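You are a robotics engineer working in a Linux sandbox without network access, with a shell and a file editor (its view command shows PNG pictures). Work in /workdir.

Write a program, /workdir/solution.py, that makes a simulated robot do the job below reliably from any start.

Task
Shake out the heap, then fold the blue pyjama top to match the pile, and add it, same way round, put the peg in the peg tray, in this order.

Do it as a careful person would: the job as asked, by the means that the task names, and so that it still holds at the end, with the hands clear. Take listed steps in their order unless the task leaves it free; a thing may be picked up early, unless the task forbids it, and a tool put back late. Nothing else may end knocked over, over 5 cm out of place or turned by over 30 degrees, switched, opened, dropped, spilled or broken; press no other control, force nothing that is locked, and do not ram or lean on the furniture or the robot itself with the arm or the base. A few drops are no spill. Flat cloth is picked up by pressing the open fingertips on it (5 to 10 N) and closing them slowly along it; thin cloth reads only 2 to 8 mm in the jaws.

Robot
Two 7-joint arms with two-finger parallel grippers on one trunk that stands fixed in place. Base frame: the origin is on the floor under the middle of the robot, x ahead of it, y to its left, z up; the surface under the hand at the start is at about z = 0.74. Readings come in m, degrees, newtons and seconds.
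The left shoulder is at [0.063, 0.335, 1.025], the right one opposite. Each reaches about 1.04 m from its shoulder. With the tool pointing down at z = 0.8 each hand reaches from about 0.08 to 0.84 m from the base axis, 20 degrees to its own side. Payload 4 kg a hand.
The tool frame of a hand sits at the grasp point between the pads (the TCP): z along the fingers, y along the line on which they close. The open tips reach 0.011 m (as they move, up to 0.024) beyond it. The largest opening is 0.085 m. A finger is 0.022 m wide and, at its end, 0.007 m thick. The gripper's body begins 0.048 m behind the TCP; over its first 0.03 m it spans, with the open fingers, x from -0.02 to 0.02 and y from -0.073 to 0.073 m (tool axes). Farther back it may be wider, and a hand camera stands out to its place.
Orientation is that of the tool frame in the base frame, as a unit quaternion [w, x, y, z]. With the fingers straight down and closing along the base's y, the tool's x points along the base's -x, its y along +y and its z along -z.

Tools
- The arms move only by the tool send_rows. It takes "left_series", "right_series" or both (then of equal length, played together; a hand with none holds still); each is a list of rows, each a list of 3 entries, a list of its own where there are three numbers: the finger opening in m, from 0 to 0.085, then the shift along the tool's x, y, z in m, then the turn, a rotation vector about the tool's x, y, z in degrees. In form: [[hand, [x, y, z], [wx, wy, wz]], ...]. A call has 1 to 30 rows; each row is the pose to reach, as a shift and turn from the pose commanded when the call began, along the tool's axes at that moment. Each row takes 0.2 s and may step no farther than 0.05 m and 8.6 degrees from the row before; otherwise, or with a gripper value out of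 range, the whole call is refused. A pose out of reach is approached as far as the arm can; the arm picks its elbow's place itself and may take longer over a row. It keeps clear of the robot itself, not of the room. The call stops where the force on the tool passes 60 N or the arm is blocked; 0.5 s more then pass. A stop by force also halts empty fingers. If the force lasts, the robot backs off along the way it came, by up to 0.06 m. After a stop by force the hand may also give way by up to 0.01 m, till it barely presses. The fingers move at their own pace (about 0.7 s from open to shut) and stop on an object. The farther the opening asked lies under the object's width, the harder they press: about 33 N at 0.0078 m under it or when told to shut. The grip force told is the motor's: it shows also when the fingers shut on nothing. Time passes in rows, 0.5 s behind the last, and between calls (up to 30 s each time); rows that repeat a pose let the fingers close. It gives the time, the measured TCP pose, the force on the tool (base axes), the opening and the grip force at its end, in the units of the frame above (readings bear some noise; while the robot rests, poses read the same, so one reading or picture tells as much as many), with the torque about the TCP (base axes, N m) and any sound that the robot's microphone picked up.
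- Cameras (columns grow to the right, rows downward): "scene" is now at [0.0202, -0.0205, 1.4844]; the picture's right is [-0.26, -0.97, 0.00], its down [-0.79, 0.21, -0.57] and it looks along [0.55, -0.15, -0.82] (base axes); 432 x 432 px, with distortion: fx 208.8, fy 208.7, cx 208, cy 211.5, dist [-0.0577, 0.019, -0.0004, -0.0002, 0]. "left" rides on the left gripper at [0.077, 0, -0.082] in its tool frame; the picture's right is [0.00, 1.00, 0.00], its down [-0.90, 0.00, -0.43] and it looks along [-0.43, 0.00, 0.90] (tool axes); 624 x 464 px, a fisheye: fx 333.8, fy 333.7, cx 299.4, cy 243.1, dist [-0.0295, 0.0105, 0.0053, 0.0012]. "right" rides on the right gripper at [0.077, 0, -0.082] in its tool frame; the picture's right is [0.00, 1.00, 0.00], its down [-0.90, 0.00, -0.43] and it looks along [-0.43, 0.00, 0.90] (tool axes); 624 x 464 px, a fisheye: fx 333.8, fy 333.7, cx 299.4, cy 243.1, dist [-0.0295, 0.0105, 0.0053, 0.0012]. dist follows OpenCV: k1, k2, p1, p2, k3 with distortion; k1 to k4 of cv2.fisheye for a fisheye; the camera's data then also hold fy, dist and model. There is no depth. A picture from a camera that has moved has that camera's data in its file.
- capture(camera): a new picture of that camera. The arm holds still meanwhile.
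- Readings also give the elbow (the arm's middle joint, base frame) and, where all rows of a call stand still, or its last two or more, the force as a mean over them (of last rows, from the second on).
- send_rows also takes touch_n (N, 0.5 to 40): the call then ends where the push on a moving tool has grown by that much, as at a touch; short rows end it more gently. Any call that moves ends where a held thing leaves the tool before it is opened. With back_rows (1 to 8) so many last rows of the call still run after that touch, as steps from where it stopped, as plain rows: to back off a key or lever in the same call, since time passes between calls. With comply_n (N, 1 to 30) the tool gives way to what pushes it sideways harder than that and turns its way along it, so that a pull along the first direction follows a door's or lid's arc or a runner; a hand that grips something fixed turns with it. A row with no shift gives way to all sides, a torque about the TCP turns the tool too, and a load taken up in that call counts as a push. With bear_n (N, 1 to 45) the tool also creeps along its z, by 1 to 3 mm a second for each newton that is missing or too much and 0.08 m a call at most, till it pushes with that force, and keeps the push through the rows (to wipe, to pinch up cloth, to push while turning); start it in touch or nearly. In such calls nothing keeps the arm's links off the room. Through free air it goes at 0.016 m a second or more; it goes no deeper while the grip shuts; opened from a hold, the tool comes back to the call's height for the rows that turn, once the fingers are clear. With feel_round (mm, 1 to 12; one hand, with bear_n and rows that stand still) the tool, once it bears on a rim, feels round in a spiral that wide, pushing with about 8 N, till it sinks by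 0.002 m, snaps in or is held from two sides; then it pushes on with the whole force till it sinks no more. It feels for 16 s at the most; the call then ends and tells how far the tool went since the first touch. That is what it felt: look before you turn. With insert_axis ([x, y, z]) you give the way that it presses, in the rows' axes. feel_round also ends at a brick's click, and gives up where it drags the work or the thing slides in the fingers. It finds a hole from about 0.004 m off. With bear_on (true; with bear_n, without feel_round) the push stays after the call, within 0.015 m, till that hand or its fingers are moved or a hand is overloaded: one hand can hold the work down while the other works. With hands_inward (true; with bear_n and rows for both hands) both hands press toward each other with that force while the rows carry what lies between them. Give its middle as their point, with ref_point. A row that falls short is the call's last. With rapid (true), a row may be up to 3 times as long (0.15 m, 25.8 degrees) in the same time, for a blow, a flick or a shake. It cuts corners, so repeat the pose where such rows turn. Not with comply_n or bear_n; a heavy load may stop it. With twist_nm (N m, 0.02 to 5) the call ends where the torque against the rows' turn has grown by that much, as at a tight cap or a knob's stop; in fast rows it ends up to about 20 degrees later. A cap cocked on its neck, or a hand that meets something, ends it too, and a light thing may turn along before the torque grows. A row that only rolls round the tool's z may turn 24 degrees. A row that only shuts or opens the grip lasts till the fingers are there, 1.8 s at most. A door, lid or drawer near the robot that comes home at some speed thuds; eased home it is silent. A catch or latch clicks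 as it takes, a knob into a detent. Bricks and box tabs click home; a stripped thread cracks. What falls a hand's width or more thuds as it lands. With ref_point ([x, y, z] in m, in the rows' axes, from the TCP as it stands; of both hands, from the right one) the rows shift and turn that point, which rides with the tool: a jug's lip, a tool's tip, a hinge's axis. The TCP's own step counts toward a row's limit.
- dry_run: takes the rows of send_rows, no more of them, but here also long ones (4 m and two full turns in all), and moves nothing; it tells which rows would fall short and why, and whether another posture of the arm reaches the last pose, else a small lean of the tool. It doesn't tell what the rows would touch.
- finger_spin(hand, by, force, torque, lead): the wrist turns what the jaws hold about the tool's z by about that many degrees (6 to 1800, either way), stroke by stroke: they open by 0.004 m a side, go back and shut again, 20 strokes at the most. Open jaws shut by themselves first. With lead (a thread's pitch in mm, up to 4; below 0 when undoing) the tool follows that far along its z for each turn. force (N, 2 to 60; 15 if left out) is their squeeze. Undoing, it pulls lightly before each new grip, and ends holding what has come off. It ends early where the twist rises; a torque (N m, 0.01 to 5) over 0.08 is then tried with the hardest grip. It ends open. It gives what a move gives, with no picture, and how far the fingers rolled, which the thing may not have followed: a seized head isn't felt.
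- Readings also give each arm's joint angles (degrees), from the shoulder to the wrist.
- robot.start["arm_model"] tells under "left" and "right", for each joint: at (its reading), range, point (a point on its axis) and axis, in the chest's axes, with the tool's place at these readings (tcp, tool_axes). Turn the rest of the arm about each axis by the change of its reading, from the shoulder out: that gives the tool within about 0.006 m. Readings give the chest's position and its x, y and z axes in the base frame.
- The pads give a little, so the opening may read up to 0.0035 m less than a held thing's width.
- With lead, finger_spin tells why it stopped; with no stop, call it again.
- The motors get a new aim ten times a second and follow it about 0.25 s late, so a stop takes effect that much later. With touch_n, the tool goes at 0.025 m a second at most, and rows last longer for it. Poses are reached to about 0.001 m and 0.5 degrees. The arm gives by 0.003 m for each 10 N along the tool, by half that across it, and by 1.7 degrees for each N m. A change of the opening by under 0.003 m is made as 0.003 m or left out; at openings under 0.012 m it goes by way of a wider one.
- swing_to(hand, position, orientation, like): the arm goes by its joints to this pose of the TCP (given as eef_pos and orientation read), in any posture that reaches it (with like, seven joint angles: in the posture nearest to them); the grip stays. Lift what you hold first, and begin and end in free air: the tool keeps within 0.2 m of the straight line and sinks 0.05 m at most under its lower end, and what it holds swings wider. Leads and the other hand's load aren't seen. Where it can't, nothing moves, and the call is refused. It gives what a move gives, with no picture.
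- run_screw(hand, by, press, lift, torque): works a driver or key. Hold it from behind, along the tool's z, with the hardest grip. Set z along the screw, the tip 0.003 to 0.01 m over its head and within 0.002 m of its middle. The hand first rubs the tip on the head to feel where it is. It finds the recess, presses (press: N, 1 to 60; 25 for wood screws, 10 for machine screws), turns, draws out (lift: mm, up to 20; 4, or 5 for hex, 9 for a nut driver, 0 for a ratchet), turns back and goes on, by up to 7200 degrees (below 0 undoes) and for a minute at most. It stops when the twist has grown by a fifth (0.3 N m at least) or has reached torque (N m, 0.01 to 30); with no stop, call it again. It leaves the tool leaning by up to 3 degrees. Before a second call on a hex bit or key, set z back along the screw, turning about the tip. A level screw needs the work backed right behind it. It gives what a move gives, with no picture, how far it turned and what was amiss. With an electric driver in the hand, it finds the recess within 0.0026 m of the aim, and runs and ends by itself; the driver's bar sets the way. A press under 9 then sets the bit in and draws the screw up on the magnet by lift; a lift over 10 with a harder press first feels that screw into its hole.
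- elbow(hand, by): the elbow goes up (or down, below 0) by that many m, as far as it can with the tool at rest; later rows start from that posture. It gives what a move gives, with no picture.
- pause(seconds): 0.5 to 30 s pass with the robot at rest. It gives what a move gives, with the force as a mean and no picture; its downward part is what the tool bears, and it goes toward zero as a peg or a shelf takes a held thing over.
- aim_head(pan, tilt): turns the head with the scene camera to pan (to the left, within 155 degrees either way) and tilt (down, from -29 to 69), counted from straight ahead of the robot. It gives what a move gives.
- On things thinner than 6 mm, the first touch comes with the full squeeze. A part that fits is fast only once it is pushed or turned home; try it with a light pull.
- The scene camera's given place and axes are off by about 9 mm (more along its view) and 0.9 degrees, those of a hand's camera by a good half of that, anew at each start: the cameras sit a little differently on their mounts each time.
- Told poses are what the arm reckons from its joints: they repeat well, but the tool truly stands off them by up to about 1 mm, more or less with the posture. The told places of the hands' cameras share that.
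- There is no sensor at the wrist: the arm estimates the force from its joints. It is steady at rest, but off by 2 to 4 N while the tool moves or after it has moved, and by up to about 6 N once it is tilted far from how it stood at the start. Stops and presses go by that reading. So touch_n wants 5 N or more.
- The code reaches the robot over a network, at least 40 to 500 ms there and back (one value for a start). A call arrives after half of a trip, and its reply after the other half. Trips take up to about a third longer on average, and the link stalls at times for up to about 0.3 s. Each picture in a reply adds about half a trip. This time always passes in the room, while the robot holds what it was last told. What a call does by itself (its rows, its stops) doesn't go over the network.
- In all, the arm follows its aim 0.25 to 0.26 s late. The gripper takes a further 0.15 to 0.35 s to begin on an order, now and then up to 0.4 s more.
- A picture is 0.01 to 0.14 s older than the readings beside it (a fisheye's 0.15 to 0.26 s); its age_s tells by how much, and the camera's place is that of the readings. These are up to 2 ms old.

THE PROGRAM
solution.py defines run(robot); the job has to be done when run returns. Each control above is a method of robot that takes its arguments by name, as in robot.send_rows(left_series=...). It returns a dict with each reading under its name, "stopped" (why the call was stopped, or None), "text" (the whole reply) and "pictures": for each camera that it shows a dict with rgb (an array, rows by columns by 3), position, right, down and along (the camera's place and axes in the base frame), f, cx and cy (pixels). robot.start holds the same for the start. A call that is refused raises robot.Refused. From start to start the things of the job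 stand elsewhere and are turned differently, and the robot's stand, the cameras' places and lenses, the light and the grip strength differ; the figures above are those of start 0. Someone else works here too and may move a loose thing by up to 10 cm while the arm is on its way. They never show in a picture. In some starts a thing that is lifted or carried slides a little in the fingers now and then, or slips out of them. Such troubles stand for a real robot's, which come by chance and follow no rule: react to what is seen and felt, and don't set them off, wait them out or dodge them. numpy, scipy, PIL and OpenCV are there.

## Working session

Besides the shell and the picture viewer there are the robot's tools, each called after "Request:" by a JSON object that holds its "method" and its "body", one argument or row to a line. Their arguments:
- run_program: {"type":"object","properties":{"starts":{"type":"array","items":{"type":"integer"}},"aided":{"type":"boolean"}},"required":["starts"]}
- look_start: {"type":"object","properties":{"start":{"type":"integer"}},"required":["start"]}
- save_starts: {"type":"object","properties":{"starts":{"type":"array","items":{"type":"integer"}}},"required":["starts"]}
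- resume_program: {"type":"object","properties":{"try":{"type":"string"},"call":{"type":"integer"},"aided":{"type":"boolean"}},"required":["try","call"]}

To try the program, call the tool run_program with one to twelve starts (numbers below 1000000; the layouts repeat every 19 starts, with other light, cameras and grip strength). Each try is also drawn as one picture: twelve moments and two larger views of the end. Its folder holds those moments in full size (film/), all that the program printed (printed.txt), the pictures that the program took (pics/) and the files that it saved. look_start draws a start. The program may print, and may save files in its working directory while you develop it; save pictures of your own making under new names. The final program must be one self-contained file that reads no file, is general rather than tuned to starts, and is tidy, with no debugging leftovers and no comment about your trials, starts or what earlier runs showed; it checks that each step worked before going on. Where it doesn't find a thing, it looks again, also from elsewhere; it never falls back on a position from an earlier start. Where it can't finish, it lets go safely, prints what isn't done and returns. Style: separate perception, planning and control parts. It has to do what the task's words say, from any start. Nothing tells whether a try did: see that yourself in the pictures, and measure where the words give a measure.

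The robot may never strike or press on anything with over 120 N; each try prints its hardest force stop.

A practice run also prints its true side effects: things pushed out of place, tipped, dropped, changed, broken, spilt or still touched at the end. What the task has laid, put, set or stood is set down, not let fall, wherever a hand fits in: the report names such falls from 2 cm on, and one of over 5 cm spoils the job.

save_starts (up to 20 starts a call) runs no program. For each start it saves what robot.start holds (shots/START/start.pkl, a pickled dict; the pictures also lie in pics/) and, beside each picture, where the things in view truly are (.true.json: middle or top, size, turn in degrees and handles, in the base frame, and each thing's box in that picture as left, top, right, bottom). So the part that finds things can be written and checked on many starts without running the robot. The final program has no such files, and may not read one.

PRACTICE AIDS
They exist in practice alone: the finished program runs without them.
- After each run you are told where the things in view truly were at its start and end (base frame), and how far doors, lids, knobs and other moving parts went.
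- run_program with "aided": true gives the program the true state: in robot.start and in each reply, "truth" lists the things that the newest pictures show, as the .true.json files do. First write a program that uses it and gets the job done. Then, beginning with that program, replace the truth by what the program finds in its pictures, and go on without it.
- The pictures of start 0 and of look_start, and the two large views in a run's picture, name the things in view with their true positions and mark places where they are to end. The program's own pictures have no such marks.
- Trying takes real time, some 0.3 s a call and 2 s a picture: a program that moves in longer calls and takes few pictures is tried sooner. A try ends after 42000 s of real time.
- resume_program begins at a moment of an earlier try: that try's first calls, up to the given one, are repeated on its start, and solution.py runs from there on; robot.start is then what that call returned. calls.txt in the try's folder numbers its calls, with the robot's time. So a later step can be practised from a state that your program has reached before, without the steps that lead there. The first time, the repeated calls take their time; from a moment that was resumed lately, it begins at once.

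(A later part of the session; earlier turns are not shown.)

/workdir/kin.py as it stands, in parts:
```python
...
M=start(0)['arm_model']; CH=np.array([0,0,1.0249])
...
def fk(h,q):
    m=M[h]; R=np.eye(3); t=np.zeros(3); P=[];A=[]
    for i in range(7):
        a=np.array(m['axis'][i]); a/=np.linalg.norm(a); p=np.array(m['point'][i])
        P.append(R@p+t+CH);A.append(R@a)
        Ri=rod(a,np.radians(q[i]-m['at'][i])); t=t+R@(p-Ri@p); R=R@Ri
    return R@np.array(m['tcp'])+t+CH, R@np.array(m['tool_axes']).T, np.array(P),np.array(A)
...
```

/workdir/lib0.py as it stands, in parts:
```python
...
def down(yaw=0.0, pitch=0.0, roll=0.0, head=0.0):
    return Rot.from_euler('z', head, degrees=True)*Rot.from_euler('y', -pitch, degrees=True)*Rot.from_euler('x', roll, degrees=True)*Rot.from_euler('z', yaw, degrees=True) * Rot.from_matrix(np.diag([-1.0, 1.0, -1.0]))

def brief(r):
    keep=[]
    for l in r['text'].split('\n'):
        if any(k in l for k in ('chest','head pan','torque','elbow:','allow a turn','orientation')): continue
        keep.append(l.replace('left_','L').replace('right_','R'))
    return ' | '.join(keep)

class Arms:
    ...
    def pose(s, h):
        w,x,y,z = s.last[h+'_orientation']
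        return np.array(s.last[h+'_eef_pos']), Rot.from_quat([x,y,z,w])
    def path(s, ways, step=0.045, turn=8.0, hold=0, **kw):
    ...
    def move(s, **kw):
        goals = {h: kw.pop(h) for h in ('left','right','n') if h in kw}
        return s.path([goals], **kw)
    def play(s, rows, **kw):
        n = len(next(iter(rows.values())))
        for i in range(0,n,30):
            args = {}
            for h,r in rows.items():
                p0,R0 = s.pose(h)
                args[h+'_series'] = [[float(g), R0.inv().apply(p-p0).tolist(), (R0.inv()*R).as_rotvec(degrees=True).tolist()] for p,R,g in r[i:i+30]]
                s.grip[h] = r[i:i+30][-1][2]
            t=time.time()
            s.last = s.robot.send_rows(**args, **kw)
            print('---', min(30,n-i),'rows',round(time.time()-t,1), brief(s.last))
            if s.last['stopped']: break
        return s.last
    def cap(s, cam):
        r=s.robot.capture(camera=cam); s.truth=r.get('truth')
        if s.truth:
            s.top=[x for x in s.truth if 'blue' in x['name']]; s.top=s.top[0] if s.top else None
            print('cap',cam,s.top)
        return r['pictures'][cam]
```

Request:
{"method": "run_program", "body": {
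  "starts": [0,1,4],
  "aided": true
}}

```text
start 0: the program ran to its end; ended at 19 s after 12 calls; force stops 0; side effects: pyjama top is still touched; picture: runs/004_start0/film.png
truly, at the start (base frame, m): blue pyjama top middle [0.447, 0.101, 0.772], its own corners (two of the hem, then the upper outer ends) [[0.526, 0.105, 0.741], [0.454, 0.097, 0.741], [0.398, 0.199, 0.741], [0.502, 0.024, 0.741]], the middle of its top edge [0.363, 0.123, 0.745], 20% lying open; peg middle [0.334, -0.508, 0.748], turned -99.0 degrees; peg tray top [0.687, -0.39, 0.744], turned -86.0 degrees; folded yellow pyjama top middle [0.373, -0.324, 0.779], turned -88.0 degrees; folded green pyjama top middle [0.371, -0.321, 0.758], turned -91.0 degrees; linen board middle [0.37, -0.321, 0.744], turned -89.0 degrees; peg tray middle [0.687, -0.39, 0.755], turned -86.0 degrees
truly, at the end (base frame, m): blue pyjama top middle [0.536, 0.145, 1.222], its own corners (two of the hem, then the upper outer ends) [[0.486, 0.119, 1.01], [0.51, 0.096, 1.159], [0.538, 0.169, 1.424], [0.587, 0.146, 1.027]], the middle of its top edge [0.503, 0.069, 1.252], 10% lying open; peg middle [0.334, -0.508, 0.748], turned -99.0 degrees; peg tray top [0.687, -0.39, 0.744], turned -86.0 degrees; folded yellow pyjama top middle [0.373, -0.324, 0.779], turned -88.0 degrees; folded green pyjama top middle [0.371, -0.321, 0.758], turned -91.0 degrees; linen board middle [0.37, -0.321, 0.744], turned -89.0 degrees; peg tray middle [0.687, -0.39, 0.755], turned -86.0 degrees
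eef_pos: [0.5022, 0.1504, 1.447] | Lcontact_force: [1.5, 3.9, -1.4] | Lgripper_width: 0.0035 | Lgrip_force: 32.9 | Ljoint angles: [13.0, -2.6, -29.2, 62.1, 36.5, 72.9, 142.0] | Reef_pos: [0.45, -0.2499, 1.1006] | Rcontact_force: [2.1, 4.2, 0.5] | Rgripper_width: 0.0851 | Rgrip_force: 0.1 | Rjoint angles: [117.7, -23.6, 140.6, 108.3, -48.7, 79.3, -55.8]
cap scene {'name': 'blue pyjama top', 'centre': [0.54, 0.141, 1.224], 'corners': [[0.534, 0.048, 1.3], [0.613, 0.167, 1.028], [0.505, 0.225, 1.094], [0.488, 0.08, 1.04]], 'top_z': 1.458, 'own_corners': [[0.506, 0.096, 1.013], [0.526, 0.086, 1.162], [0.537, 0.168, 1.424], [0.594, 0.151, 1.03]], 'lies_open': 0.1, 'neck': [0.515, 0.063, 1.254]}
cap right {'name': 'blue pyjama top', 'centre': [0.531, 0.148, 1.223], 'corners': [[0.537, 0.05, 1.297], [0.596, 0.181, 1.025], [0.491, 0.238, 1.098], [0.468, 0.094, 1.04]], 'top_z': 1.457, 'own_corners': [[0.48, 0.112, 1.013], [0.516, 0.095, 1.159], [0.537, 0.168, 1.424], [0.577, 0.164, 1.027]], 'lies_open': 0.11, 'neck': [0.516, 0.066, 1.252]}
--- 8 rows 35.7 time_s: 18.0 | Leef_pos: [0.5018, 0.1507, 1.4473] | Lcontact_force: [-0.2, 3.2, -2.7] | Lgripper_width: 0.0035 | Lgrip_force: 33.1 | Ljoint angles: [14.7, -2.7, -27.6, 62.2, 36.5, 72.8, 142.0] | Reef_pos: [0.4498, -0.25, 1.1004] | Rcontact_force: [1.3, 4.9, 0.9] | Rgripper_width: 0.0851 | Rgrip_force: 0.0 | Rjoint angles: [117.6, -23.5, 140.6, 108.5, -48.8, 79.1, -55.8]
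cap scene {'name': 'blue pyjama top', 'centre': [0.537, 0.145, 1.222], 'corners': [[0.525, 0.05, 1.297], [0.61, 0.16, 1.025], [0.519, 0.24, 1.096], [0.471, 0.102, 1.037]], 'top_z': 1.457, 'own_corners': [[0.488, 0.117, 1.01], [0.513, 0.095, 1.159], [0.538, 0.169, 1.424], [0.588, 0.147, 1.027]], 'lies_open': 0.1, 'neck': [0.505, 0.068, 1.252]}
cap right {'name': 'blue pyjama top', 'centre': [0.535, 0.145, 1.222], 'corners': [[0.521, 0.051, 1.297], [0.608, 0.156, 1.025], [0.522, 0.24, 1.096], [0.465, 0.107, 1.037]], 'top_z': 1.457, 'own_corners': [[0.483, 0.121, 1.011], [0.508, 0.096, 1.159], [0.538, 0.169, 1.424], [0.585, 0.144, 1.027]], 'lies_open': 0.1, 'neck': [0.501, 0.069, 1.253]}
cap left {'name': 'blue pyjama top', 'centre': [0.536, 0.145, 1.222], 'corners': [[0.521, 0.051, 1.297], [0.609, 0.156, 1.025], [0.522, 0.24, 1.096], [0.467, 0.106, 1.037]], 'top_z': 1.457, 'own_corners': [[0.485, 0.12, 1.01], [0.509, 0.096, 1.159], [0.538, 0.169, 1.424], [0.587, 0.145, 1.027]], 'lies_open': 0.1, 'neck': [0.501, 0.069, 1.253]}
wall 1798971383.8012059

start 1: the program ran to its end; ended at 16 s after 12 calls; force stops 0; side effects: pyjama top is still touched; picture: runs/004_start1/film.png
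truly, at the start (base frame, m): blue pyjama top middle [0.453, 0.069, 0.772], its own corners (two of the hem, then the upper outer ends) [[0.374, 0.065, 0.741], [0.446, 0.073, 0.741], [0.502, -0.029, 0.741], [0.398, 0.146, 0.741]], the middle of its top edge [0.537, 0.046, 0.745], 20% lying open; peg middle [0.357, -0.557, 0.748], turned -153.0 degrees; peg tray top [0.716, -0.579, 0.744], turned -104.0 degrees; folded yellow pyjama top middle [0.362, -0.292, 0.779], turned -92.0 degrees; folded green pyjama top middle [0.36, -0.291, 0.758], turned -95.0 degrees; peg tray middle [0.716, -0.579, 0.755], turned -104.0 degrees; linen board middle [0.359, -0.289, 0.744], turned -93.0 degrees
truly, at the end (base frame, m): blue pyjama top middle [0.527, 0.15, 1.204], its own corners (two of the hem, then the upper outer ends) [[0.474, 0.185, 0.999], [0.493, 0.108, 1.151], [0.539, 0.132, 1.418], [0.548, 0.106, 1.001]], the middle of its top edge [0.475, 0.175, 1.212], 10% lying open; peg middle [0.357, -0.557, 0.748], turned -153.0 degrees; peg tray top [0.716, -0.579, 0.744], turned -104.0 degrees; folded yellow pyjama top middle [0.362, -0.292, 0.779], turned -92.0 degrees; folded green pyjama top middle [0.36, -0.291, 0.758], turned -95.0 degrees; linen board middle [0.359, -0.289, 0.744], turned -93.0 degrees
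s: [0.5048, 0.1468, 1.4458] | Lcontact_force: [-2.3, -1.1, -1.4] | Lgripper_width: 0.0036 | Lgrip_force: 24.8 | Ljoint angles: [28.1, -1.9, -16.2, 61.8, 38.5, 73.9, 141.2] | Reef_pos: [0.4502, -0.2498, 1.0992] | Rcontact_force: [0.4, -1.4, -0.6] | Rgripper_width: 0.0851 | Rgrip_force: 0.0 | Rjoint angles: [98.7, -55.6, 86.5, 109.0, -8.3, 53.8, -98.8]
cap scene {'name': 'blue pyjama top', 'centre': [0.529, 0.157, 1.206], 'corners': [[0.549, 0.098, 1.026], [0.626, 0.189, 1.079], [0.484, 0.236, 1.009], [0.468, 0.123, 1.131]], 'top_z': 1.456, 'own_corners': [[0.486, 0.227, 1.005], [0.489, 0.119, 1.151], [0.539, 0.132, 1.42], [0.542, 0.112, 1.001]], 'lies_open': 0.11, 'neck': [0.474, 0.184, 1.215]}
cap right {'name': 'blue pyjama top', 'centre': [0.525, 0.158, 1.206], 'corners': [[0.484, 0.1, 1.123], [0.563, 0.11, 1.026], [0.595, 0.227, 1.084], [0.458, 0.21, 1.008]], 'top_z': 1.456, 'own_corners': [[0.462, 0.201, 1.004], [0.502, 0.106, 1.152], [0.539, 0.132, 1.42], [0.551, 0.12, 1.002]], 'lies_open': 0.11, 'neck': [0.472, 0.168, 1.213]}
--- 8 rows 31.3 time_s: 15.2 | Leef_pos: [0.5033, 0.1466, 1.4457] | Lcontact_force: [-1.8, 0.7, -0.3] | Lgripper_width: 0.0036 | Lgrip_force: 24.9 | Ljoint angles: [27.8, -2.0, -16.7, 62.0, 38.6, 73.9, 141.1] | Reef_pos: [0.45, -0.25, 1.0995] | Rcontact_force: [0.6, -1.3, 0.2] | Rgripper_width: 0.0851 | Rgrip_force: 0.0 | Rjoint angles: [98.6, -55.4, 86.5, 109.0, -8.4, 53.8, -98.8]
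cap scene {'name': 'blue pyjama top', 'centre': [0.528, 0.15, 1.204], 'corners': [[0.479, 0.104, 1.105], [0.563, 0.097, 1.008], [0.615, 0.198, 1.083], [0.466, 0.201, 1.254]], 'top_z': 1.455, 'own_corners': [[0.481, 0.191, 0.999], [0.49, 0.112, 1.151], [0.539, 0.132, 1.418], [0.544, 0.104, 1.001]], 'lies_open': 0.1, 'neck': [0.479, 0.18, 1.213]}
cap right {'name': 'blue pyjama top', 'centre': [0.527, 0.15, 1.205], 'corners': [[0.481, 0.101, 1.105], [0.565, 0.097, 1.009], [0.611, 0.202, 1.082], [0.461, 0.198, 1.254]], 'top_z': 1.455, 'own_corners': [[0.478, 0.187, 0.999], [0.491, 0.111, 1.151], [0.539, 0.132, 1.418], [0.546, 0.103, 1.002]], 'lies_open': 0.1, 'neck': [0.476, 0.178, 1.213]}
cap left {'name': 'blue pyjama top', 'centre': [0.527, 0.15, 1.204], 'corners': [[0.482, 0.099, 1.105], [0.566, 0.099, 1.008], [0.609, 0.205, 1.082], [0.46, 0.196, 1.253]], 'top_z': 1.455, 'own_corners': [[0.476, 0.185, 0.999], [0.492, 0.109, 1.151], [0.539, 0.132, 1.418], [0.547, 0.105, 1.001]], 'lies_open': 0.1, 'neck': [0.474, 0.175, 1.212]}
wall 1798971353.4058762

start 4: the program ran to its end; ended at 19 s after 12 calls; force stops 0; side effects: pyjama top is still touched; picture: runs/004_start4/film.png
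truly, at the start (base frame, m): blue pyjama top middle [0.453, 0.019, 0.772], its own corners (two of the hem, then the upper outer ends) [[0.374, 0.015, 0.741], [0.446, 0.023, 0.741], [0.502, -0.079, 0.741], [0.398, 0.096, 0.741]], the middle of its top edge [0.537, -0.003, 0.745], 20% lying open; peg middle [0.343, -0.613, 0.748], turned 98.0 degrees; peg tray top [0.622, -0.575, 0.744], turned -52.0 degrees; folded yellow pyjama top middle [0.37, -0.339, 0.779], turned -94.0 degrees; folded green pyjama top middle [0.368, -0.34, 0.758], turned -97.0 degrees; linen board middle [0.367, -0.336, 0.744], turned -96.0 degrees; peg tray middle [0.622, -0.575, 0.755], turned -52.0 degrees
truly, at the end (base frame, m): blue pyjama top middle [0.529, 0.153, 1.21], its own corners (two of the hem, then the upper outer ends) [[0.471, 0.148, 1.007], [0.493, 0.12, 1.158], [0.525, 0.138, 1.417], [0.549, 0.112, 1.005]], the middle of its top edge [0.481, 0.182, 1.213], 10% lying open; peg middle [0.343, -0.613, 0.748], turned 98.0 degrees; peg tray top [0.622, -0.575, 0.744], turned -52.0 degrees; folded yellow pyjama top middle [0.37, -0.339, 0.779], turned -94.0 degrees; folded green pyjama top middle [0.368, -0.34, 0.758], turned -97.0 degrees; linen board middle [0.367, -0.336, 0.744], turned -96.0 degrees
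 | Leef_pos: [0.5026, 0.1477, 1.446] | Lcontact_force: [-0.5, -0.2, -1.4] | Lgripper_width: 0.0038 | Lgrip_force: 27.0 | Ljoint angles: [35.5, -2.2, -9.5, 62.0, 39.1, 74.5, 140.8] | Reef_pos: [0.4508, -0.2496, 1.099] | Rcontact_force: [0.2, -3.6, 1.3] | Rgripper_width: 0.0851 | Rgrip_force: 0.0 | Rjoint angles: [98.8, -52.0, 90.2, 108.6, -13.5, 55.3, -93.2]
cap scene {'name': 'blue pyjama top', 'centre': [0.528, 0.152, 1.21], 'corners': [[0.504, 0.081, 1.084], [0.566, 0.109, 1.015], [0.592, 0.227, 1.094], [0.477, 0.2, 1.252]], 'top_z': 1.457, 'own_corners': [[0.466, 0.156, 1.009], [0.485, 0.127, 1.158], [0.525, 0.137, 1.417], [0.546, 0.105, 1.005]], 'lies_open': 0.1, 'neck': [0.48, 0.174, 1.213]}
cap right {'name': 'blue pyjama top', 'centre': [0.529, 0.15, 1.21], 'corners': [[0.53, 0.076, 1.084], [0.581, 0.123, 1.003], [0.568, 0.239, 1.086], [0.465, 0.183, 1.25]], 'top_z': 1.457, 'own_corners': [[0.478, 0.118, 1.009], [0.503, 0.108, 1.159], [0.525, 0.137, 1.417], [0.563, 0.112, 1.006]], 'lies_open': 0.1, 'neck': [0.477, 0.158, 1.211]}
--- 8 rows 33.8 time_s: 17.4 | Leef_pos: [0.5023, 0.1474, 1.4458] | Lcontact_force: [-0.7, -2.0, -1.8] | Lgripper_width: 0.0038 | Lgrip_force: 26.4 | Ljoint angles: [38.2, -2.4, -7.1, 62.4, 39.6, 74.3, 140.3] | Reef_pos: [0.4504, -0.2496, 1.099] | Rcontact_force: [-0.7, -2.0, 1.8] | Rgripper_width: 0.0851 | Rgrip_force: 0.0 | Rjoint angles: [98.6, -52.1, 90.1, 108.7, -13.5, 55.1, -93.2]
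cap scene {'name': 'blue pyjama top', 'centre': [0.53, 0.152, 1.21], 'corners': [[0.504, 0.089, 1.081], [0.57, 0.112, 1.014], [0.601, 0.223, 1.088], [0.473, 0.203, 1.254]], 'top_z': 1.457, 'own_corners': [[0.472, 0.147, 1.007], [0.493, 0.12, 1.158], [0.525, 0.138, 1.417], [0.549, 0.11, 1.005]], 'lies_open': 0.1, 'neck': [0.481, 0.182, 1.213]}
cap right {'name': 'blue pyjama top', 'centre': [0.529, 0.153, 1.21], 'corners': [[0.504, 0.088, 1.082], [0.568, 0.114, 1.014], [0.598, 0.225, 1.087], [0.474, 0.203, 1.253]], 'top_z': 1.457, 'own_corners': [[0.47, 0.147, 1.007], [0.493, 0.119, 1.158], [0.525, 0.138, 1.417], [0.548, 0.111, 1.005]], 'lies_open': 0.1, 'neck': [0.481, 0.181, 1.213]}
cap left {'name': 'blue pyjama top', 'centre': [0.53, 0.154, 1.21], 'corners': [[0.506, 0.09, 1.081], [0.571, 0.116, 1.014], [0.6, 0.226, 1.088], [0.473, 0.203, 1.254]], 'top_z': 1.457, 'own_corners': [[0.472, 0.149, 1.006], [0.494, 0.12, 1.158], [0.525, 0.138, 1.417], [0.55, 0.113, 1.005]], 'lies_open': 0.1, 'neck': [0.48, 0.182, 1.213]}
wall 1798971385.4345636
```

```bash
cd /workdir; grep wall runs/*/printed.txt
```

```text
runs/004_start0/printed.txt:wall 1798971212.6683004
runs/004_start0/printed.txt:wall 1798971383.8012059
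runs/004_start1/printed.txt:wall 1798971211.9774137
runs/004_start1/printed.txt:wall 1798971353.4058762
runs/004_start4/printed.txt:wall 1798971212.4881275
runs/004_start4/printed.txt:wall 1798971385.4345636
```

```bash
cd /workdir; ls runs/004_start0/pics/*.png; python3 -c "
from geo import *
import glob
rows=[]
for s in [0,1]:
  fs=sorted(glob.glob(f'runs/004_start{s}/pics/*.png'))[-3:]
  a=[cv2.imread(f) for f in fs]
  a[0]=cv2.resize(a[0],(464,464))
  rows.append(np.hstack(a))
cv2.imwrite('view/a.png',np.vstack(rows))
"; grep -e '---' runs/004_start0/printed.txt | cut -c1-330
```

```text
runs/004_start0/pics/000_left.png
runs/004_start0/pics/000_right.png
runs/004_start0/pics/000_scene.png
runs/004_start0/pics/002_left.png
runs/004_start0/pics/009_scene.png
runs/004_start0/pics/010_right.png
runs/004_start0/pics/012_scene.png
runs/004_start0/pics/013_right.png
runs/004_start0/pics/014_left.png
--- 7 rows 1.7 time_s: 2.3 | Leef_pos: [0.386, 0.1742, 0.8597] | Lcontact_force: [0.0, -0.3, -0.5] | Lgripper_width: 0.0403 | Lgrip_force: 0.0 | Ljoint angles: [10.9, 24.3, -19.0, 117.4, 12.0, 40.1, 142.6] | Reef_pos: [0.4503, -0.3501, 1.0998] | Rcontact_force: [0.3, 2.9, -3.0] | Rgripper_width: 0.0851 | Rgrip_force: 0.1 | Rjoin
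--- 2 rows 4.5 time_s: 3.9 | Leef_pos: [0.3863, 0.174, 0.772] | Lcontact_force: [0.0, 0.3, 2.2] | Lgripper_width: 0.0403 | Lgrip_force: 0.0 | Ljoint angles: [16.7, 35.5, -12.0, 122.1, 17.3, 24.0, 137.7] | Reef_pos: [0.4503, -0.3501, 1.0998] | Rcontact_force: [-0.8, 3.2, -1.8] | Rgripper_width: 0.0851 | Rgrip_force: 0.1 | Rjoint 
--- 4 rows 15.4 time_s: 5.5 | Leef_pos: [0.3863, 0.1738, 0.7673] | Lcontact_force: [-1.7, 0.9, 2.1] | Lmean force: [-1.05, 0.75, 1.97] | Lgripper_width: 0.0403 | Lgrip_force: 0.7 | Ljoint angles: [17.0, 36.2, -11.5, 122.3, 17.7, 23.0, 137.3] | Reef_pos: [0.4503, -0.3501, 1.0998] | Rcontact_force: [-0.7, 3.2, -1.8] | Rmean force:
--- 4 rows 49.7 time_s: 9.5 | Leef_pos: [0.3867, 0.1736, 0.7676] | Lcontact_force: [-1.1, 2.1, 7.5] | Lmean force: [-1.13, 1.61, 7.38] | Lgripper_width: 0.0035 | Lgrip_force: 32.8 | Ljoint angles: [17.2, 36.1, -11.4, 122.3, 17.9, 22.9, 136.9] | Reef_pos: [0.4503, -0.3501, 1.0998] | Rcontact_force: [-0.3, 3.5, -1.8] | Rmean force
--- 16 rows 37.9 time_s: 13.5 | Leef_pos: [0.5022, 0.1504, 1.447] | Lcontact_force: [1.5, 3.9, -1.4] | Lgripper_width: 0.0035 | Lgrip_force: 32.9 | Ljoint angles: [13.0, -2.6, -29.2, 62.1, 36.5, 72.9, 142.0] | Reef_pos: [0.45, -0.2499, 1.1006] | Rcontact_force: [2.1, 4.2, 0.5] | Rgripper_width: 0.0851 | Rgrip_force: 0.1 | Rjoint
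--- 8 rows 35.7 time_s: 18.0 | Leef_pos: [0.5018, 0.1507, 1.4473] | Lcontact_force: [-0.2, 3.2, -2.7] | Lgripper_width: 0.0035 | Lgrip_force: 33.1 | Ljoint angles: [14.7, -2.7, -27.6, 62.2, 36.5, 72.8, 142.0] | Reef_pos: [0.4498, -0.25, 1.1004] | Rcontact_force: [1.3, 4.9, 0.9] | Rgripper_width: 0.0851 | Rgrip_force: 0.0 | Rjoin
```

View /workdir/view/a.png

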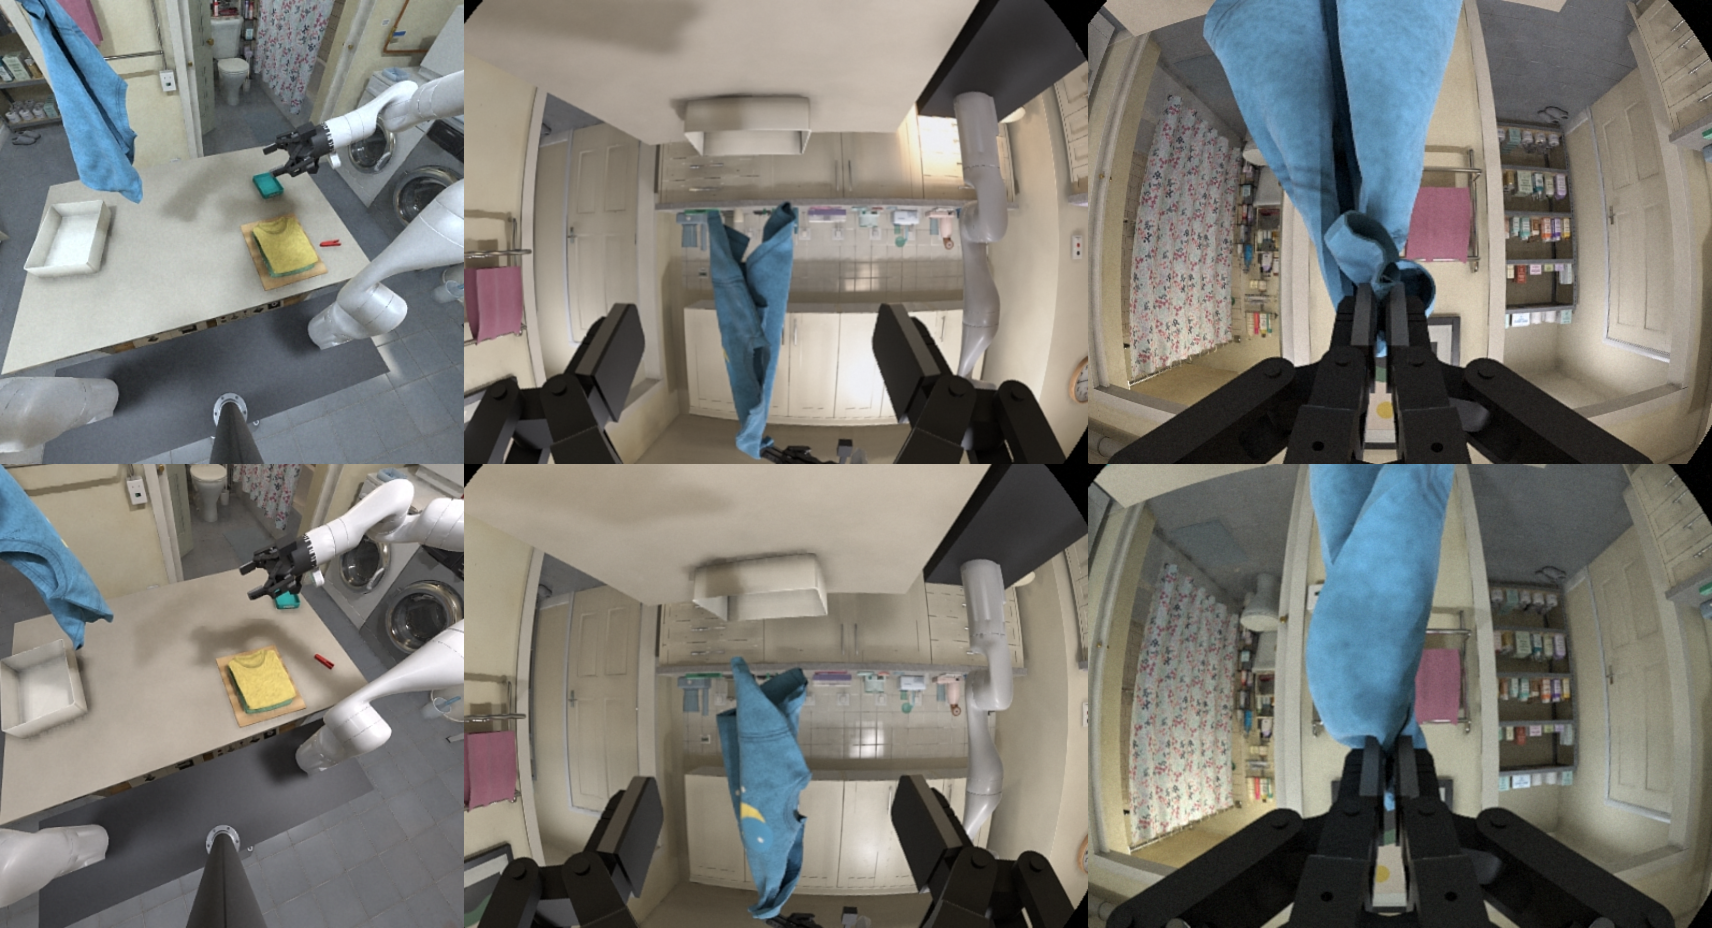

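```bash
cd /workdir; python3 - <<'E'
s=open('lib0.py').read()
s=s.replace("def brief(r):","LOG=open('log.txt','w')\ndef log(*a):\n    print(*a,file=LOG,flush=True)\n\ndef brief(r):").replace("print('---'","log('---'").replace("print('cap'","log('cap'")
open('lib0.py','w').write(s)
E
cat lib0.py > solution.py; cat >> solution.py <<'E'
def run(robot):
    A = Arms(robot)
    A.cap('scene')
    k=np.array(A.top['own_corners'][3])+[0,0,0.025]
    R=down(0,75,0,80); z=R.apply([0,0,1])
    A.path([dict(right=(k-0.1*z,R,0.07)),dict(right=(k+0.005*z,R,0.07))])
    A.cap('right')
    A.move(right=(None,None,0.0))
    A.path([dict(left=([0.6,0.32,1.25],down(0,45,0,-30),None),right=([0.6,0.0,1.2],down(0,45,0,40),None)),
            dict(left=([0.7,0.34,1.2],down(0,30,0,-30),None),right=([0.7,-0.04,1.2],down(0,30,0,30),None))])
    A.cap('scene')
    rows={}
    for h in ('left','right'):
        p0,R0=A.pose(h); up=np.array([0,0,1.0])
        rows[h]=[(p0-up*d,R0,0.0) for d in (0.12,0.12,0,0,0.12,0.12,0,0)]
    A.play(rows,rapid=True)
    A.cap('scene')
    A.path([dict(left=([0.72,0.34,1.08],None,None),right=([0.72,-0.04,1.08],None,None)),
            dict(left=([0.35,0.34,0.79],down(0,0,0,0),None),right=([0.35,-0.04,0.79],down(0,0,0,0),None))])
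    A.move(left=(None,None,0.04),right=(None,None,0.04))
    A.move(left=([0.45,0.15,1.15],down(0,-10),0.085),right=([0.4,-0.3,1.1],down(0),0.085))
    A.cap('scene');A.cap('left')
E
```

```text
(no output)
```

Request:
{"method": "resume_program", "body": {
  "try": "004_start1",
  "call": 12,
  "aided": true
}}

```text
start 1: the program ran to its end; ended at 34 s after 13 calls; force stops 0; side effects: none; picture: runs/005_start1/film.png
truly, at the start (base frame, m): blue pyjama top middle [0.453, 0.069, 0.772], its own corners (two of the hem, then the upper outer ends) [[0.374, 0.065, 0.741], [0.446, 0.073, 0.741], [0.502, -0.029, 0.741], [0.398, 0.146, 0.741]], the middle of its top edge [0.537, 0.046, 0.745], 20% lying open; peg middle [0.357, -0.557, 0.748], turned -153.0 degrees; peg tray top [0.716, -0.579, 0.744], turned -104.0 degrees; folded yellow pyjama top middle [0.362, -0.292, 0.779], turned -92.0 degrees; folded green pyjama top middle [0.36, -0.291, 0.758], turned -95.0 degrees; peg tray middle [0.716, -0.579, 0.755], turned -104.0 degrees; linen board middle [0.359, -0.289, 0.744], turned -93.0 degrees
truly, at the end (base frame, m): blue pyjama top middle [0.672, 0.209, 0.766], its own corners (two of the hem, then the upper outer ends) [[0.732, 0.046, 0.742], [0.698, 0.313, 0.742], [0.652, 0.358, 0.777], [0.704, 0.018, 0.741]], the middle of its top edge [0.624, 0.233, 0.742], 28% lying open; peg middle [0.357, -0.557, 0.748], turned -153.0 degrees; peg tray top [0.716, -0.579, 0.744], turned -104.0 degrees; washing tub middle [0.577, 0.418, 0.782], turned -174.0 degrees; folded yellow pyjama top middle [0.362, -0.292, 0.779], turned -92.0 degrees; folded green pyjama top middle [0.36, -0.291, 0.758], turned -95.0 degrees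; linen board middle [0.359, -0.289, 0.744], turned -93.0 degrees
```

```bash
cd /workdir; ls runs/005*/ runs/005*/pics; cut -c1-420 runs/005*/log.txt
```

```text
runs/005_start1/:
calls.txt
film
film.png
log.txt
pics
printed.txt
solution.py

runs/005_start1/pics:
015_left.json
015_left.png
016_scene.json
016_scene.png
018_right.json
018_right.png
022_scene.json
022_scene.png
024_scene.json
024_scene.png
028_scene.json
028_scene.png
029_left.json
029_left.png
cap scene {'name': 'blue pyjama top', 'centre': [0.527, 0.15, 1.204], 'corners': [[0.484, 0.098, 1.105], [0.567, 0.101, 1.008], [0.606, 0.208, 1.082], [0.461, 0.196, 1.253]], 'top_z': 1.455, 'own_corners': [[0.474, 0.185, 0.999], [0.493, 0.108, 1.151], [0.539, 0.132, 1.418], [0.548, 0.106, 1.001]], 'lies_open': 0.1, 'neck': [0.475, 0.175, 1.212]}
--- 10 rows 23.6 time_s: 18.5 | Leef_pos: [0.5037, 0.1468, 1.4448] | Lcontact_force: [-1.5, 0.4, -1.3] | Lgripper_width: 0.0036 | Lgrip_force: 24.9 | Ljoint angles: [27.8, -2.0, -16.6, 62.0, 38.6, 73.9, 141.0] | Reef_pos: [0.5495, 0.1116, 1.0257] | Rcontact_force: [1.2, -0.7, 1.0] | Rgripper_width: 0.0703 | Rgrip_force: 0.0 | Rjoint angles: [155.7, -69.5, 100.5, 104.1, -13.4, 4.2, -93.5]
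cap right {'name': 'blue pyjama top', 'centre': [0.527, 0.15, 1.204], 'corners': [[0.482, 0.1, 1.105], [0.566, 0.1, 1.008], [0.611, 0.204, 1.082], [0.461, 0.198, 1.253]], 'top_z': 1.455, 'own_corners': [[0.477, 0.188, 0.999], [0.492, 0.11, 1.151], [0.539, 0.132, 1.418], [0.548, 0.105, 1.001]], 'lies_open': 0.1, 'neck': [0.475, 0.177, 1.212]}
--- 1 rows 28.1 time_s: 21.4 | Leef_pos: [0.5036, 0.1467, 1.4449] | Lcontact_force: [-1.7, 0.4, -1.0] | Lmean force: [-1.68, 0.42, -0.94] | Lgripper_width: 0.0036 | Lgrip_force: 24.5 | Ljoint angles: [27.7, -2.0, -16.6, 62.0, 38.5, 73.9, 141.0] | Reef_pos: [0.5491, 0.1114, 1.0262] | Rcontact_force: [1.0, -0.6, 1.1] | Rmean force: [1.01, -0.69, 1.16] | Rgripper_width: 0.0023 | Rgrip_force: 24.8 | Rjoint angles: [155.6
--- 10 rows 50.0 time_s: 25.6 | Leef_pos: [0.6348, 0.3269, 1.2343] | Lcontact_force: [-1.3, 0.6, 0.5] | Lgripper_width: 0.0033 | Lgrip_force: 24.6 | Ljoint angles: [125.0, -49.3, 65.0, 70.4, 57.2, 81.6, 175.4] | Reef_pos: [0.6223, -0.0109, 1.2005] | Rcontact_force: [0.2, 0.2, 0.1] | Rgripper_width: 0.0023 | Rgrip_force: 25.0 | Rjoint angles: [175.5, -20.8, 138.4, 72.4, 10.0, 49.8, -174.8] | right hand out of reach, a
cap scene {'name': 'blue pyjama top', 'centre': [0.643, 0.168, 1.102], 'corners': [[0.646, -0.008, 1.187], [0.678, 0.317, 1.215], [0.625, 0.334, 1.203], [0.601, -0.024, 1.196]], 'top_z': 1.237, 'own_corners': [[0.669, 0.034, 0.901], [0.653, 0.34, 0.924], [0.646, 0.3, 1.202], [0.608, -0.021, 1.185]], 'lies_open': 0.21, 'neck': [0.619, 0.152, 1.103]}
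--- 8 rows 35.9 time_s: 28.9 | Leef_pos: [0.6337, 0.3266, 1.2349] | Lcontact_force: [-2.2, 1.1, -0.4] | Lgripper_width: 0.0033 | Lgrip_force: 24.9 | Ljoint angles: [124.7, -48.9, 65.3, 70.6, 56.7, 81.2, 175.4] | Reef_pos: [0.6221, -0.0106, 1.2005] | Rcontact_force: [0.3, 0.1, -0.4] | Rgripper_width: 0.0023 | Rgrip_force: 25.3 | Rjoint angles: [175.4, -20.9, 138.2, 72.4, 10.4, 49.9, -175.7]
cap scene {'name': 'blue pyjama top', 'centre': [0.64, 0.169, 1.101], 'corners': [[0.601, -0.024, 1.197], [0.648, -0.006, 1.187], [0.674, 0.331, 0.926], [0.604, 0.316, 1.191]], 'top_z': 1.237, 'own_corners': [[0.646, 0.036, 0.899], [0.664, 0.338, 0.925], [0.645, 0.299, 1.203], [0.608, -0.02, 1.185]], 'lies_open': 0.21, 'neck': [0.613, 0.154, 1.102]}
--- 15 rows 22.9 time_s: 31.0 | Leef_pos: [0.6531, 0.3401, 1.0266] | Lcontact_force: [0.0, 0.8, 0.7] | Lgripper_width: 0.0033 | Lgrip_force: 24.9 | Ljoint angles: [124.2, -60.7, 79.3, 92.2, 68.4, 66.4, 161.7] | Reef_pos: [0.687, -0.042, 1.0533] | Rcontact_force: [0.5, 0.4, 0.8] | Rgripper_width: 0.0023 | Rgrip_force: 24.6 | Rjoint angles: [174.9, -32.9, 142.2, 79.9, 16.0, 35.6, -176.2] | right hand out of reach, appr
--- 1 rows 12.4 time_s: 32.4 | Leef_pos: [0.6532, 0.34, 1.0267] | Lcontact_force: [-0.1, 1.7, 1.3] | Lmean force: [-0.22, 1.51, 1.05] | Lgripper_width: 0.0403 | Lgrip_force: 0.0 | Ljoint angles: [124.2, -60.8, 79.3, 92.2, 68.4, 66.3, 161.7] | Reef_pos: [0.687, -0.0421, 1.0534] | Rcontact_force: [0.5, -0.5, 1.4] | Rmean force: [0.52, -0.26, 1.14] | Rgripper_width: 0.0403 | Rgrip_force: 0.1 | Rjoint angles: [174.8, -32
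--- 9 rows 6.7 time_s: 34.0 | Leef_pos: [0.5624, 0.2552, 1.0815] | Lcontact_force: [0.4, 1.0, 0.0] | Lgripper_width: 0.0851 | Lgrip_force: 0.1 | Ljoint angles: [138.3, -46.1, 82.8, 82.7, 51.9, 86.9, 145.6] | Reef_pos: [0.5907, -0.1308, 1.07] | Rcontact_force: [-0.7, 0.2, 0.1] | Rgripper_width: 0.0848 | Rgrip_force: 0.0 | Rjoint angles: [175.1, -18.9, 154.5, 87.3, 1.4, 50.0, -174.9] | right hand out of reach, approach
cap scene {'name': 'blue pyjama top', 'centre': [0.672, 0.209, 0.766], 'corners': [[0.68, 0.019, 0.741], [0.714, 0.007, 0.743], [0.702, 0.35, 0.811], [0.6, 0.324, 0.827]], 'top_z': 0.835, 'own_corners': [[0.732, 0.046, 0.742], [0.698, 0.313, 0.742], [0.652, 0.358, 0.777], [0.704, 0.018, 0.741]], 'lies_open': 0.28, 'neck': [0.624, 0.233, 0.742]}
cap left {'name': 'blue pyjama top', 'centre': [0.672, 0.209, 0.766], 'corners': [[0.68, 0.019, 0.741], [0.714, 0.007, 0.743], [0.702, 0.35, 0.811], [0.6, 0.324, 0.827]], 'top_z': 0.835, 'own_corners': [[0.732, 0.046, 0.742], [0.698, 0.313, 0.742], [0.652, 0.358, 0.777], [0.704, 0.018, 0.741]], 'lies_open': 0.28, 'neck': [0.624, 0.233, 0.742]}
```

View /workdir/runs/005_start1/film.png

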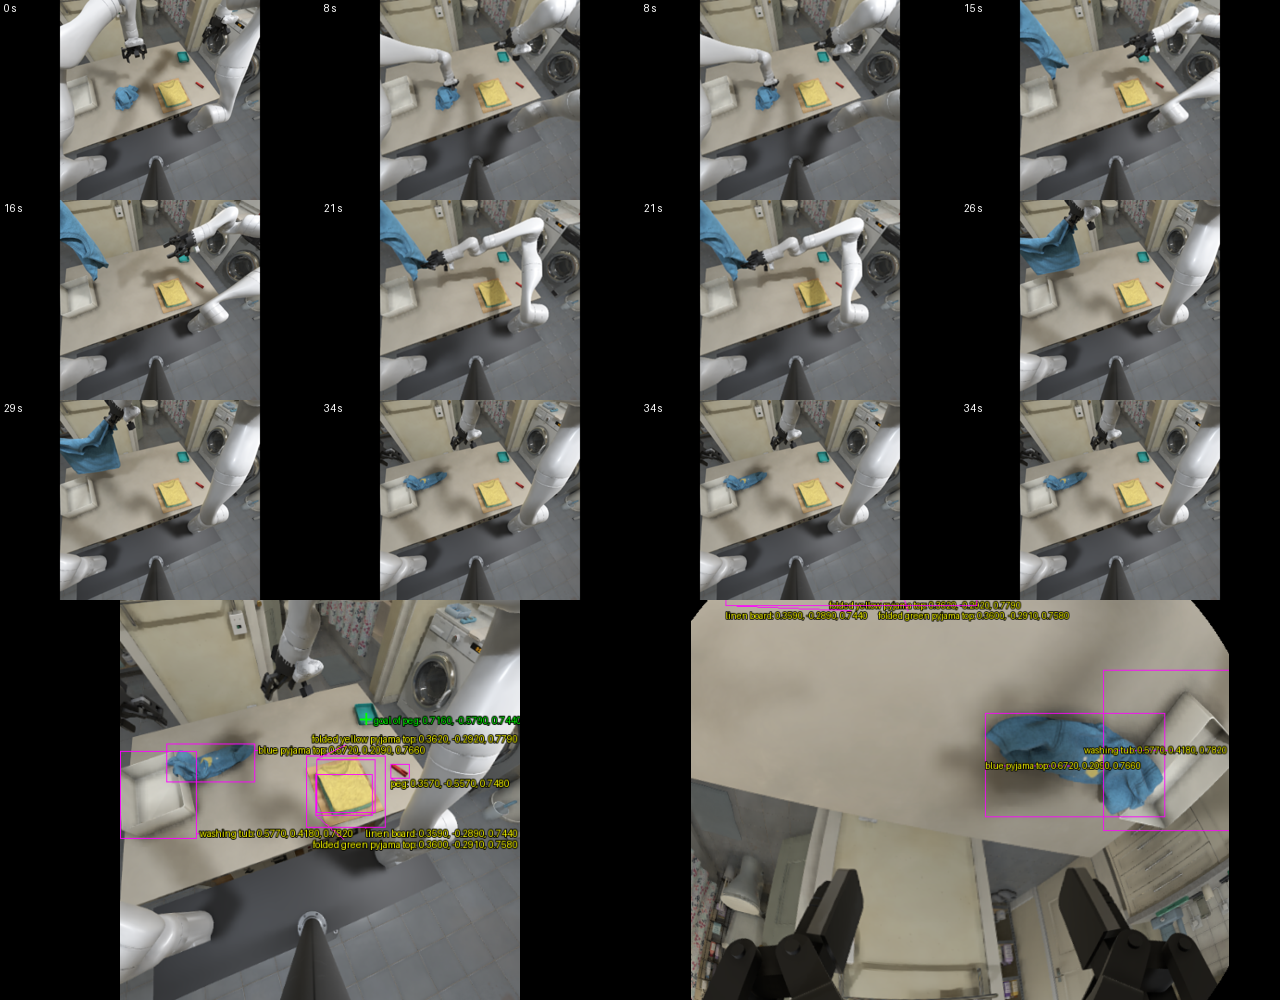

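```bash
cd /workdir; grep -o 'right hand out.*' runs/005*/log.txt; for f in runs/004*/printed.txt; do echo $f; grep -o 'Ljoint[^|]*\|Rjoint[^|]*' $f | paste - -; done; python3 -c "
from geo import *
a=[cv2.resize(cv2.imread('runs/005_start1/pics/'+n),None,fx=1.6,fy=1.6) for n in ['022_scene.png','024_scene.png']]
cv2.imwrite('view/a.png',np.hstack(a))
"
```

```text
right hand out of reach, approached as far as the arm can: row 8 (row 8: joint 1, 7 at its end (1 is at the shoulder); short by 0.012 m and 2.0 degrees)
right hand out of reach, approached as far as the arm can: row 6 (row 6: joint 1, 7 at its end (1 is at the shoulder); short by 0.043 m and 5.0 degrees)
right hand out of reach, approached as far as the arm can: row 4 (row 4: joint 1, 7 at its end (1 is at the shoulder); short by 0.042 m and 6.0 degrees)
runs/004_start0/printed.txt
Ljoint angles: [10.9, 24.3, -19.0, 117.4, 12.0, 40.1, 142.6] 	Rjoint angles: [112.1, 24.2, 145.9, 123.4, -46.0, 49.2, -125.3]
Ljoint angles: [16.7, 35.5, -12.0, 122.1, 17.3, 24.0, 137.7] 	Rjoint angles: [112.0, 24.2, 145.8, 123.4, -46.1, 49.1, -125.3]
Ljoint angles: [17.0, 36.2, -11.5, 122.3, 17.7, 23.0, 137.3] 	Rjoint angles: [112.0, 24.2, 145.8, 123.4, -46.1, 49.1, -125.3]
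Ljoint angles: [17.2, 36.1, -11.4, 122.3, 17.9, 22.9, 136.9] 	Rjoint angles: [112.0, 24.2, 145.8, 123.4, -46.1, 49.1, -125.3]
Ljoint angles: [13.0, -2.6, -29.2, 62.1, 36.5, 72.9, 142.0] 	Rjoint angles: [117.7, -23.6, 140.6, 108.3, -48.7, 79.3, -55.8]
Ljoint angles: [14.7, -2.7, -27.6, 62.2, 36.5, 72.8, 142.0] 	Rjoint angles: [117.6, -23.5, 140.6, 108.5, -48.8, 79.1, -55.8]
runs/004_start1/printed.txt
Ljoint angles: [27.1, 45.3, -17.0, 76.0, 13.9, 60.6, 133.8] 	Rjoint angles: [3.4, -15.2, 6.8, 122.4, -1.1, 32.8, -175.6]
Ljoint angles: [28.4, 52.4, -14.7, 79.7, 15.3, 49.8, 132.5] 	Rjoint angles: [3.6, -15.1, 7.2, 122.3, -1.4, 32.9, -175.2]
Ljoint angles: [28.4, 52.9, -14.6, 79.9, 15.5, 49.0, 132.4] 	Rjoint angles: [3.6, -15.0, 7.2, 122.3, -1.4, 32.9, -175.2]
Ljoint angles: [28.1, 52.8, -14.8, 80.0, 15.4, 48.7, 132.4] 	Rjoint angles: [3.6, -15.0, 7.2, 122.3, -1.4, 32.9, -175.2]
Ljoint angles: [28.1, -1.9, -16.2, 61.8, 38.5, 73.9, 141.2] 	Rjoint angles: [98.7, -55.6, 86.5, 109.0, -8.3, 53.8, -98.8]
Ljoint angles: [27.8, -2.0, -16.7, 62.0, 38.6, 73.9, 141.1] 	Rjoint angles: [98.6, -55.4, 86.5, 109.0, -8.4, 53.8, -98.8]
runs/004_start4/printed.txt
Ljoint angles: [34.9, 48.6, -10.7, 67.9, 8.8, 64.3, 134.2] 	Rjoint angles: [-1.5, -15.0, 3.4, 122.3, -4.3, 33.0, -172.4]
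Ljoint angles: [34.9, 55.1, -10.5, 71.6, 10.6, 54.1, 132.8] 	Rjoint angles: [-1.4, -15.0, 3.6, 122.3, -4.4, 33.0, -172.1]
Ljoint angles: [34.9, 55.8, -10.5, 71.9, 10.8, 53.1, 132.7] 	Rjoint angles: [-1.4, -15.0, 3.6, 122.3, -4.4, 33.0, -172.1]
Ljoint angles: [34.8, 55.6, -10.5, 72.2, 10.9, 52.6, 132.7] 	Rjoint angles: [-1.4, -15.0, 3.6, 122.3, -4.4, 33.0, -172.1]
Ljoint angles: [35.5, -2.2, -9.5, 62.0, 39.1, 74.5, 140.8] 	Rjoint angles: [98.8, -52.0, 90.2, 108.6, -13.5, 55.3, -93.2]
Ljoint angles: [38.2, -2.4, -7.1, 62.4, 39.6, 74.3, 140.3] 	Rjoint angles: [98.6, -52.1, 90.1, 108.7, -13.5, 55.1, -93.2]
```

View /workdir/view/a.png

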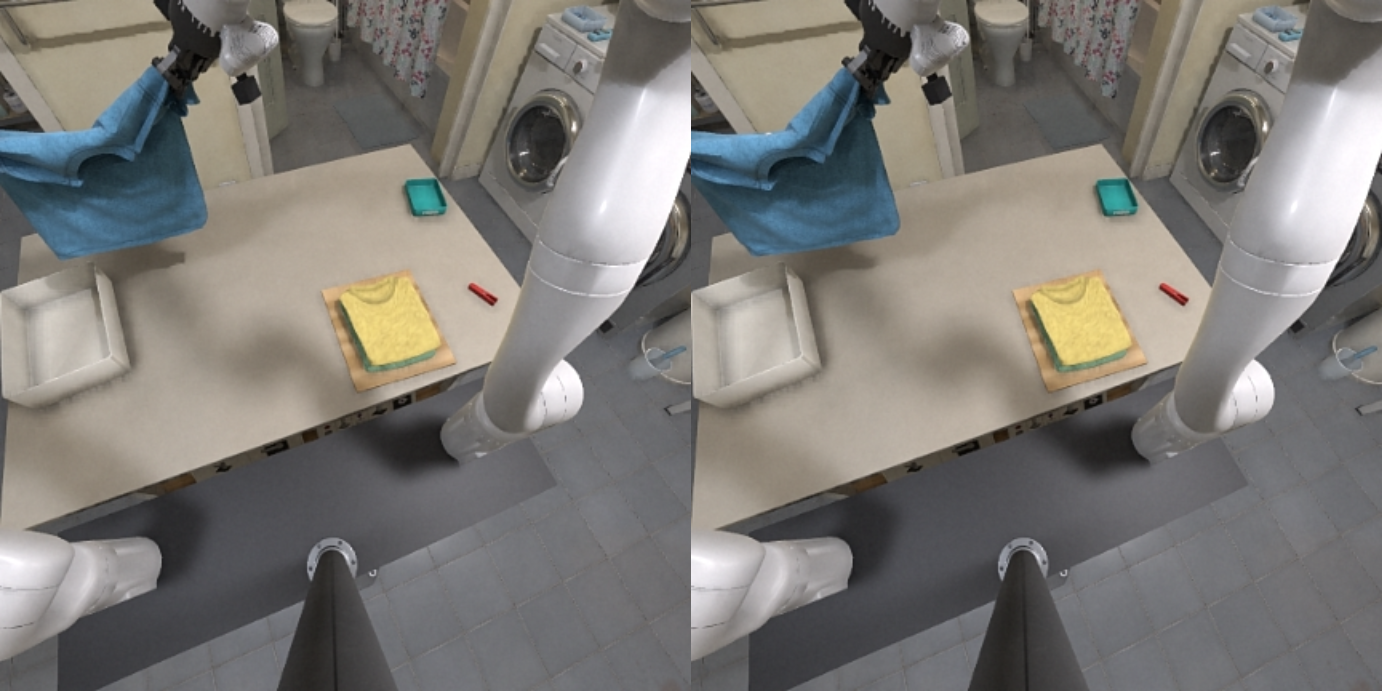

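```bash
cd /workdir; cat >> kin.py <<'E'
def follow(h,q,p1,R1,n=30,W=np.ones(7),lam=1e-4):
    q=np.array(q,float); rg=np.array(M[h]['range'])
    p0,R0,_,_=fk(h,q); rv=Rot.from_matrix(R0.T@R1).as_rotvec(); tr=[]
    for t in np.arange(1,n+1)/n:
        p=p0+(np.array(p1)-p0)*t; R=R0@Rot.from_rotvec(rv*t).as_matrix()
        for _ in range(3):
            pp,RR,P,A=fk(h,q)
            e=np.r_[p-pp,0.3*Rot.from_matrix(R@RR.T).as_rotvec()]
            J=np.vstack([np.cross(A,pp-P).T,0.3*A.T])
            dq=(J*W).T@np.linalg.solve((J*W)@J.T+lam*np.eye(6),e)
            q=q+np.degrees(dq)
        tr.append(q.copy())
    return q,np.array(tr)
def dn(yaw=0,pitch=0,roll=0,head=0): return Rot.from_euler('z',head,degrees=True).as_matrix()@down(yaw,pitch,roll)
E
python3 -c "
from kin import *
np.set_printoptions(precision=1,suppress=True,linewidth=200)
def t(h,q,p,R,ref): print(follow(h,q,p,R)[0],ref)
t('left',[32.8, 23.6, -22.5, 76.4, 9.0, 81.7, 125.0],[0.386, 0.1742, 0.8597],dn(),[10.9, 24.3, -19.0, 117.4, 12.0, 40.1, 142.6])
t('right',[48.1, 23.9, 77.7, 92.1, -23.6, 82.9, -148.4],[0.45,-0.35,1.1],dn(0,40),[112.1, 24.2, 145.9, 123.4, -46.0, 49.2, -125.3])
t('right',[-10.7, 29.5, 36.0, 68.0, -16.8, 87.5, -136.2],[0.45,-0.35,1.1],dn(0,40),[3.4, -15.2, 6.8, 122.4, -1.1, 32.8, -175.6])
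t('right',[3.6, -15.0, 7.2, 122.3, -1.4, 32.9, -175.2],[0.45,-0.25,1.1],dn(0,65,0,80),[98.7, -55.6, 86.5, 109.0, -8.3, 53.8, -98.8])
t('right',[112.0, 24.2, 145.8, 123.4, -46.1, 49.1, -125.3],[0.45,-0.25,1.1],dn(0,65,0,80),[117.7, -23.6, 140.6, 108.3, -48.7, 79.3, -55.8])
t('right',[98.6, -55.4, 86.5, 109.0, -8.4, 53.8, -98.8],[0.5495, 0.1116, 1.0257],dn(0,75,0,80),[155.7, -69.5, 100.5, 104.1, -13.4, 4.2, -93.5])
t('left',[27.8, -2.0, -16.6, 62.0, 38.6, 73.9, 141.0],[0.6,0.32,1.25],dn(0,45,0,-30),[125.0, -49.3, 65.0, 70.4, 57.2, 81.6, 175.4])
"
```

```text
[ 11.8  24.1 -17.8 117.6  11.2  39.9 143.2] [10.9, 24.3, -19.0, 117.4, 12.0, 40.1, 142.6]
[ 112.9   23.9  146.3  123.4  -45.7   48.8 -125.8] [112.1, 24.2, 145.9, 123.4, -46.0, 49.2, -125.3]
[   9.7  -15.5   11.5  122.6    2.7   32.6 -179.2] [3.4, -15.2, 6.8, 122.4, -1.1, 32.8, -175.6]
[ 98.4 -47.3  95.2 108.9 -20.7  57.  -86. ] [98.7, -55.6, 86.5, 109.0, -8.3, 53.8, -98.8]
[128.7 -21.  156.3 108.1 -52.2  84.6 -51.5] [117.7, -23.6, 140.6, 108.3, -48.7, 79.3, -55.8]
[155.7 -69.5 100.5 103.9 -10.4   4.5 -96.4] [155.7, -69.5, 100.5, 104.1, -13.4, 4.2, -93.5]
[  9.4   6.9  30.2  79.1 -39.7  67.  236.3] [125.0, -49.3, 65.0, 70.4, 57.2, 81.6, 175.4]
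```

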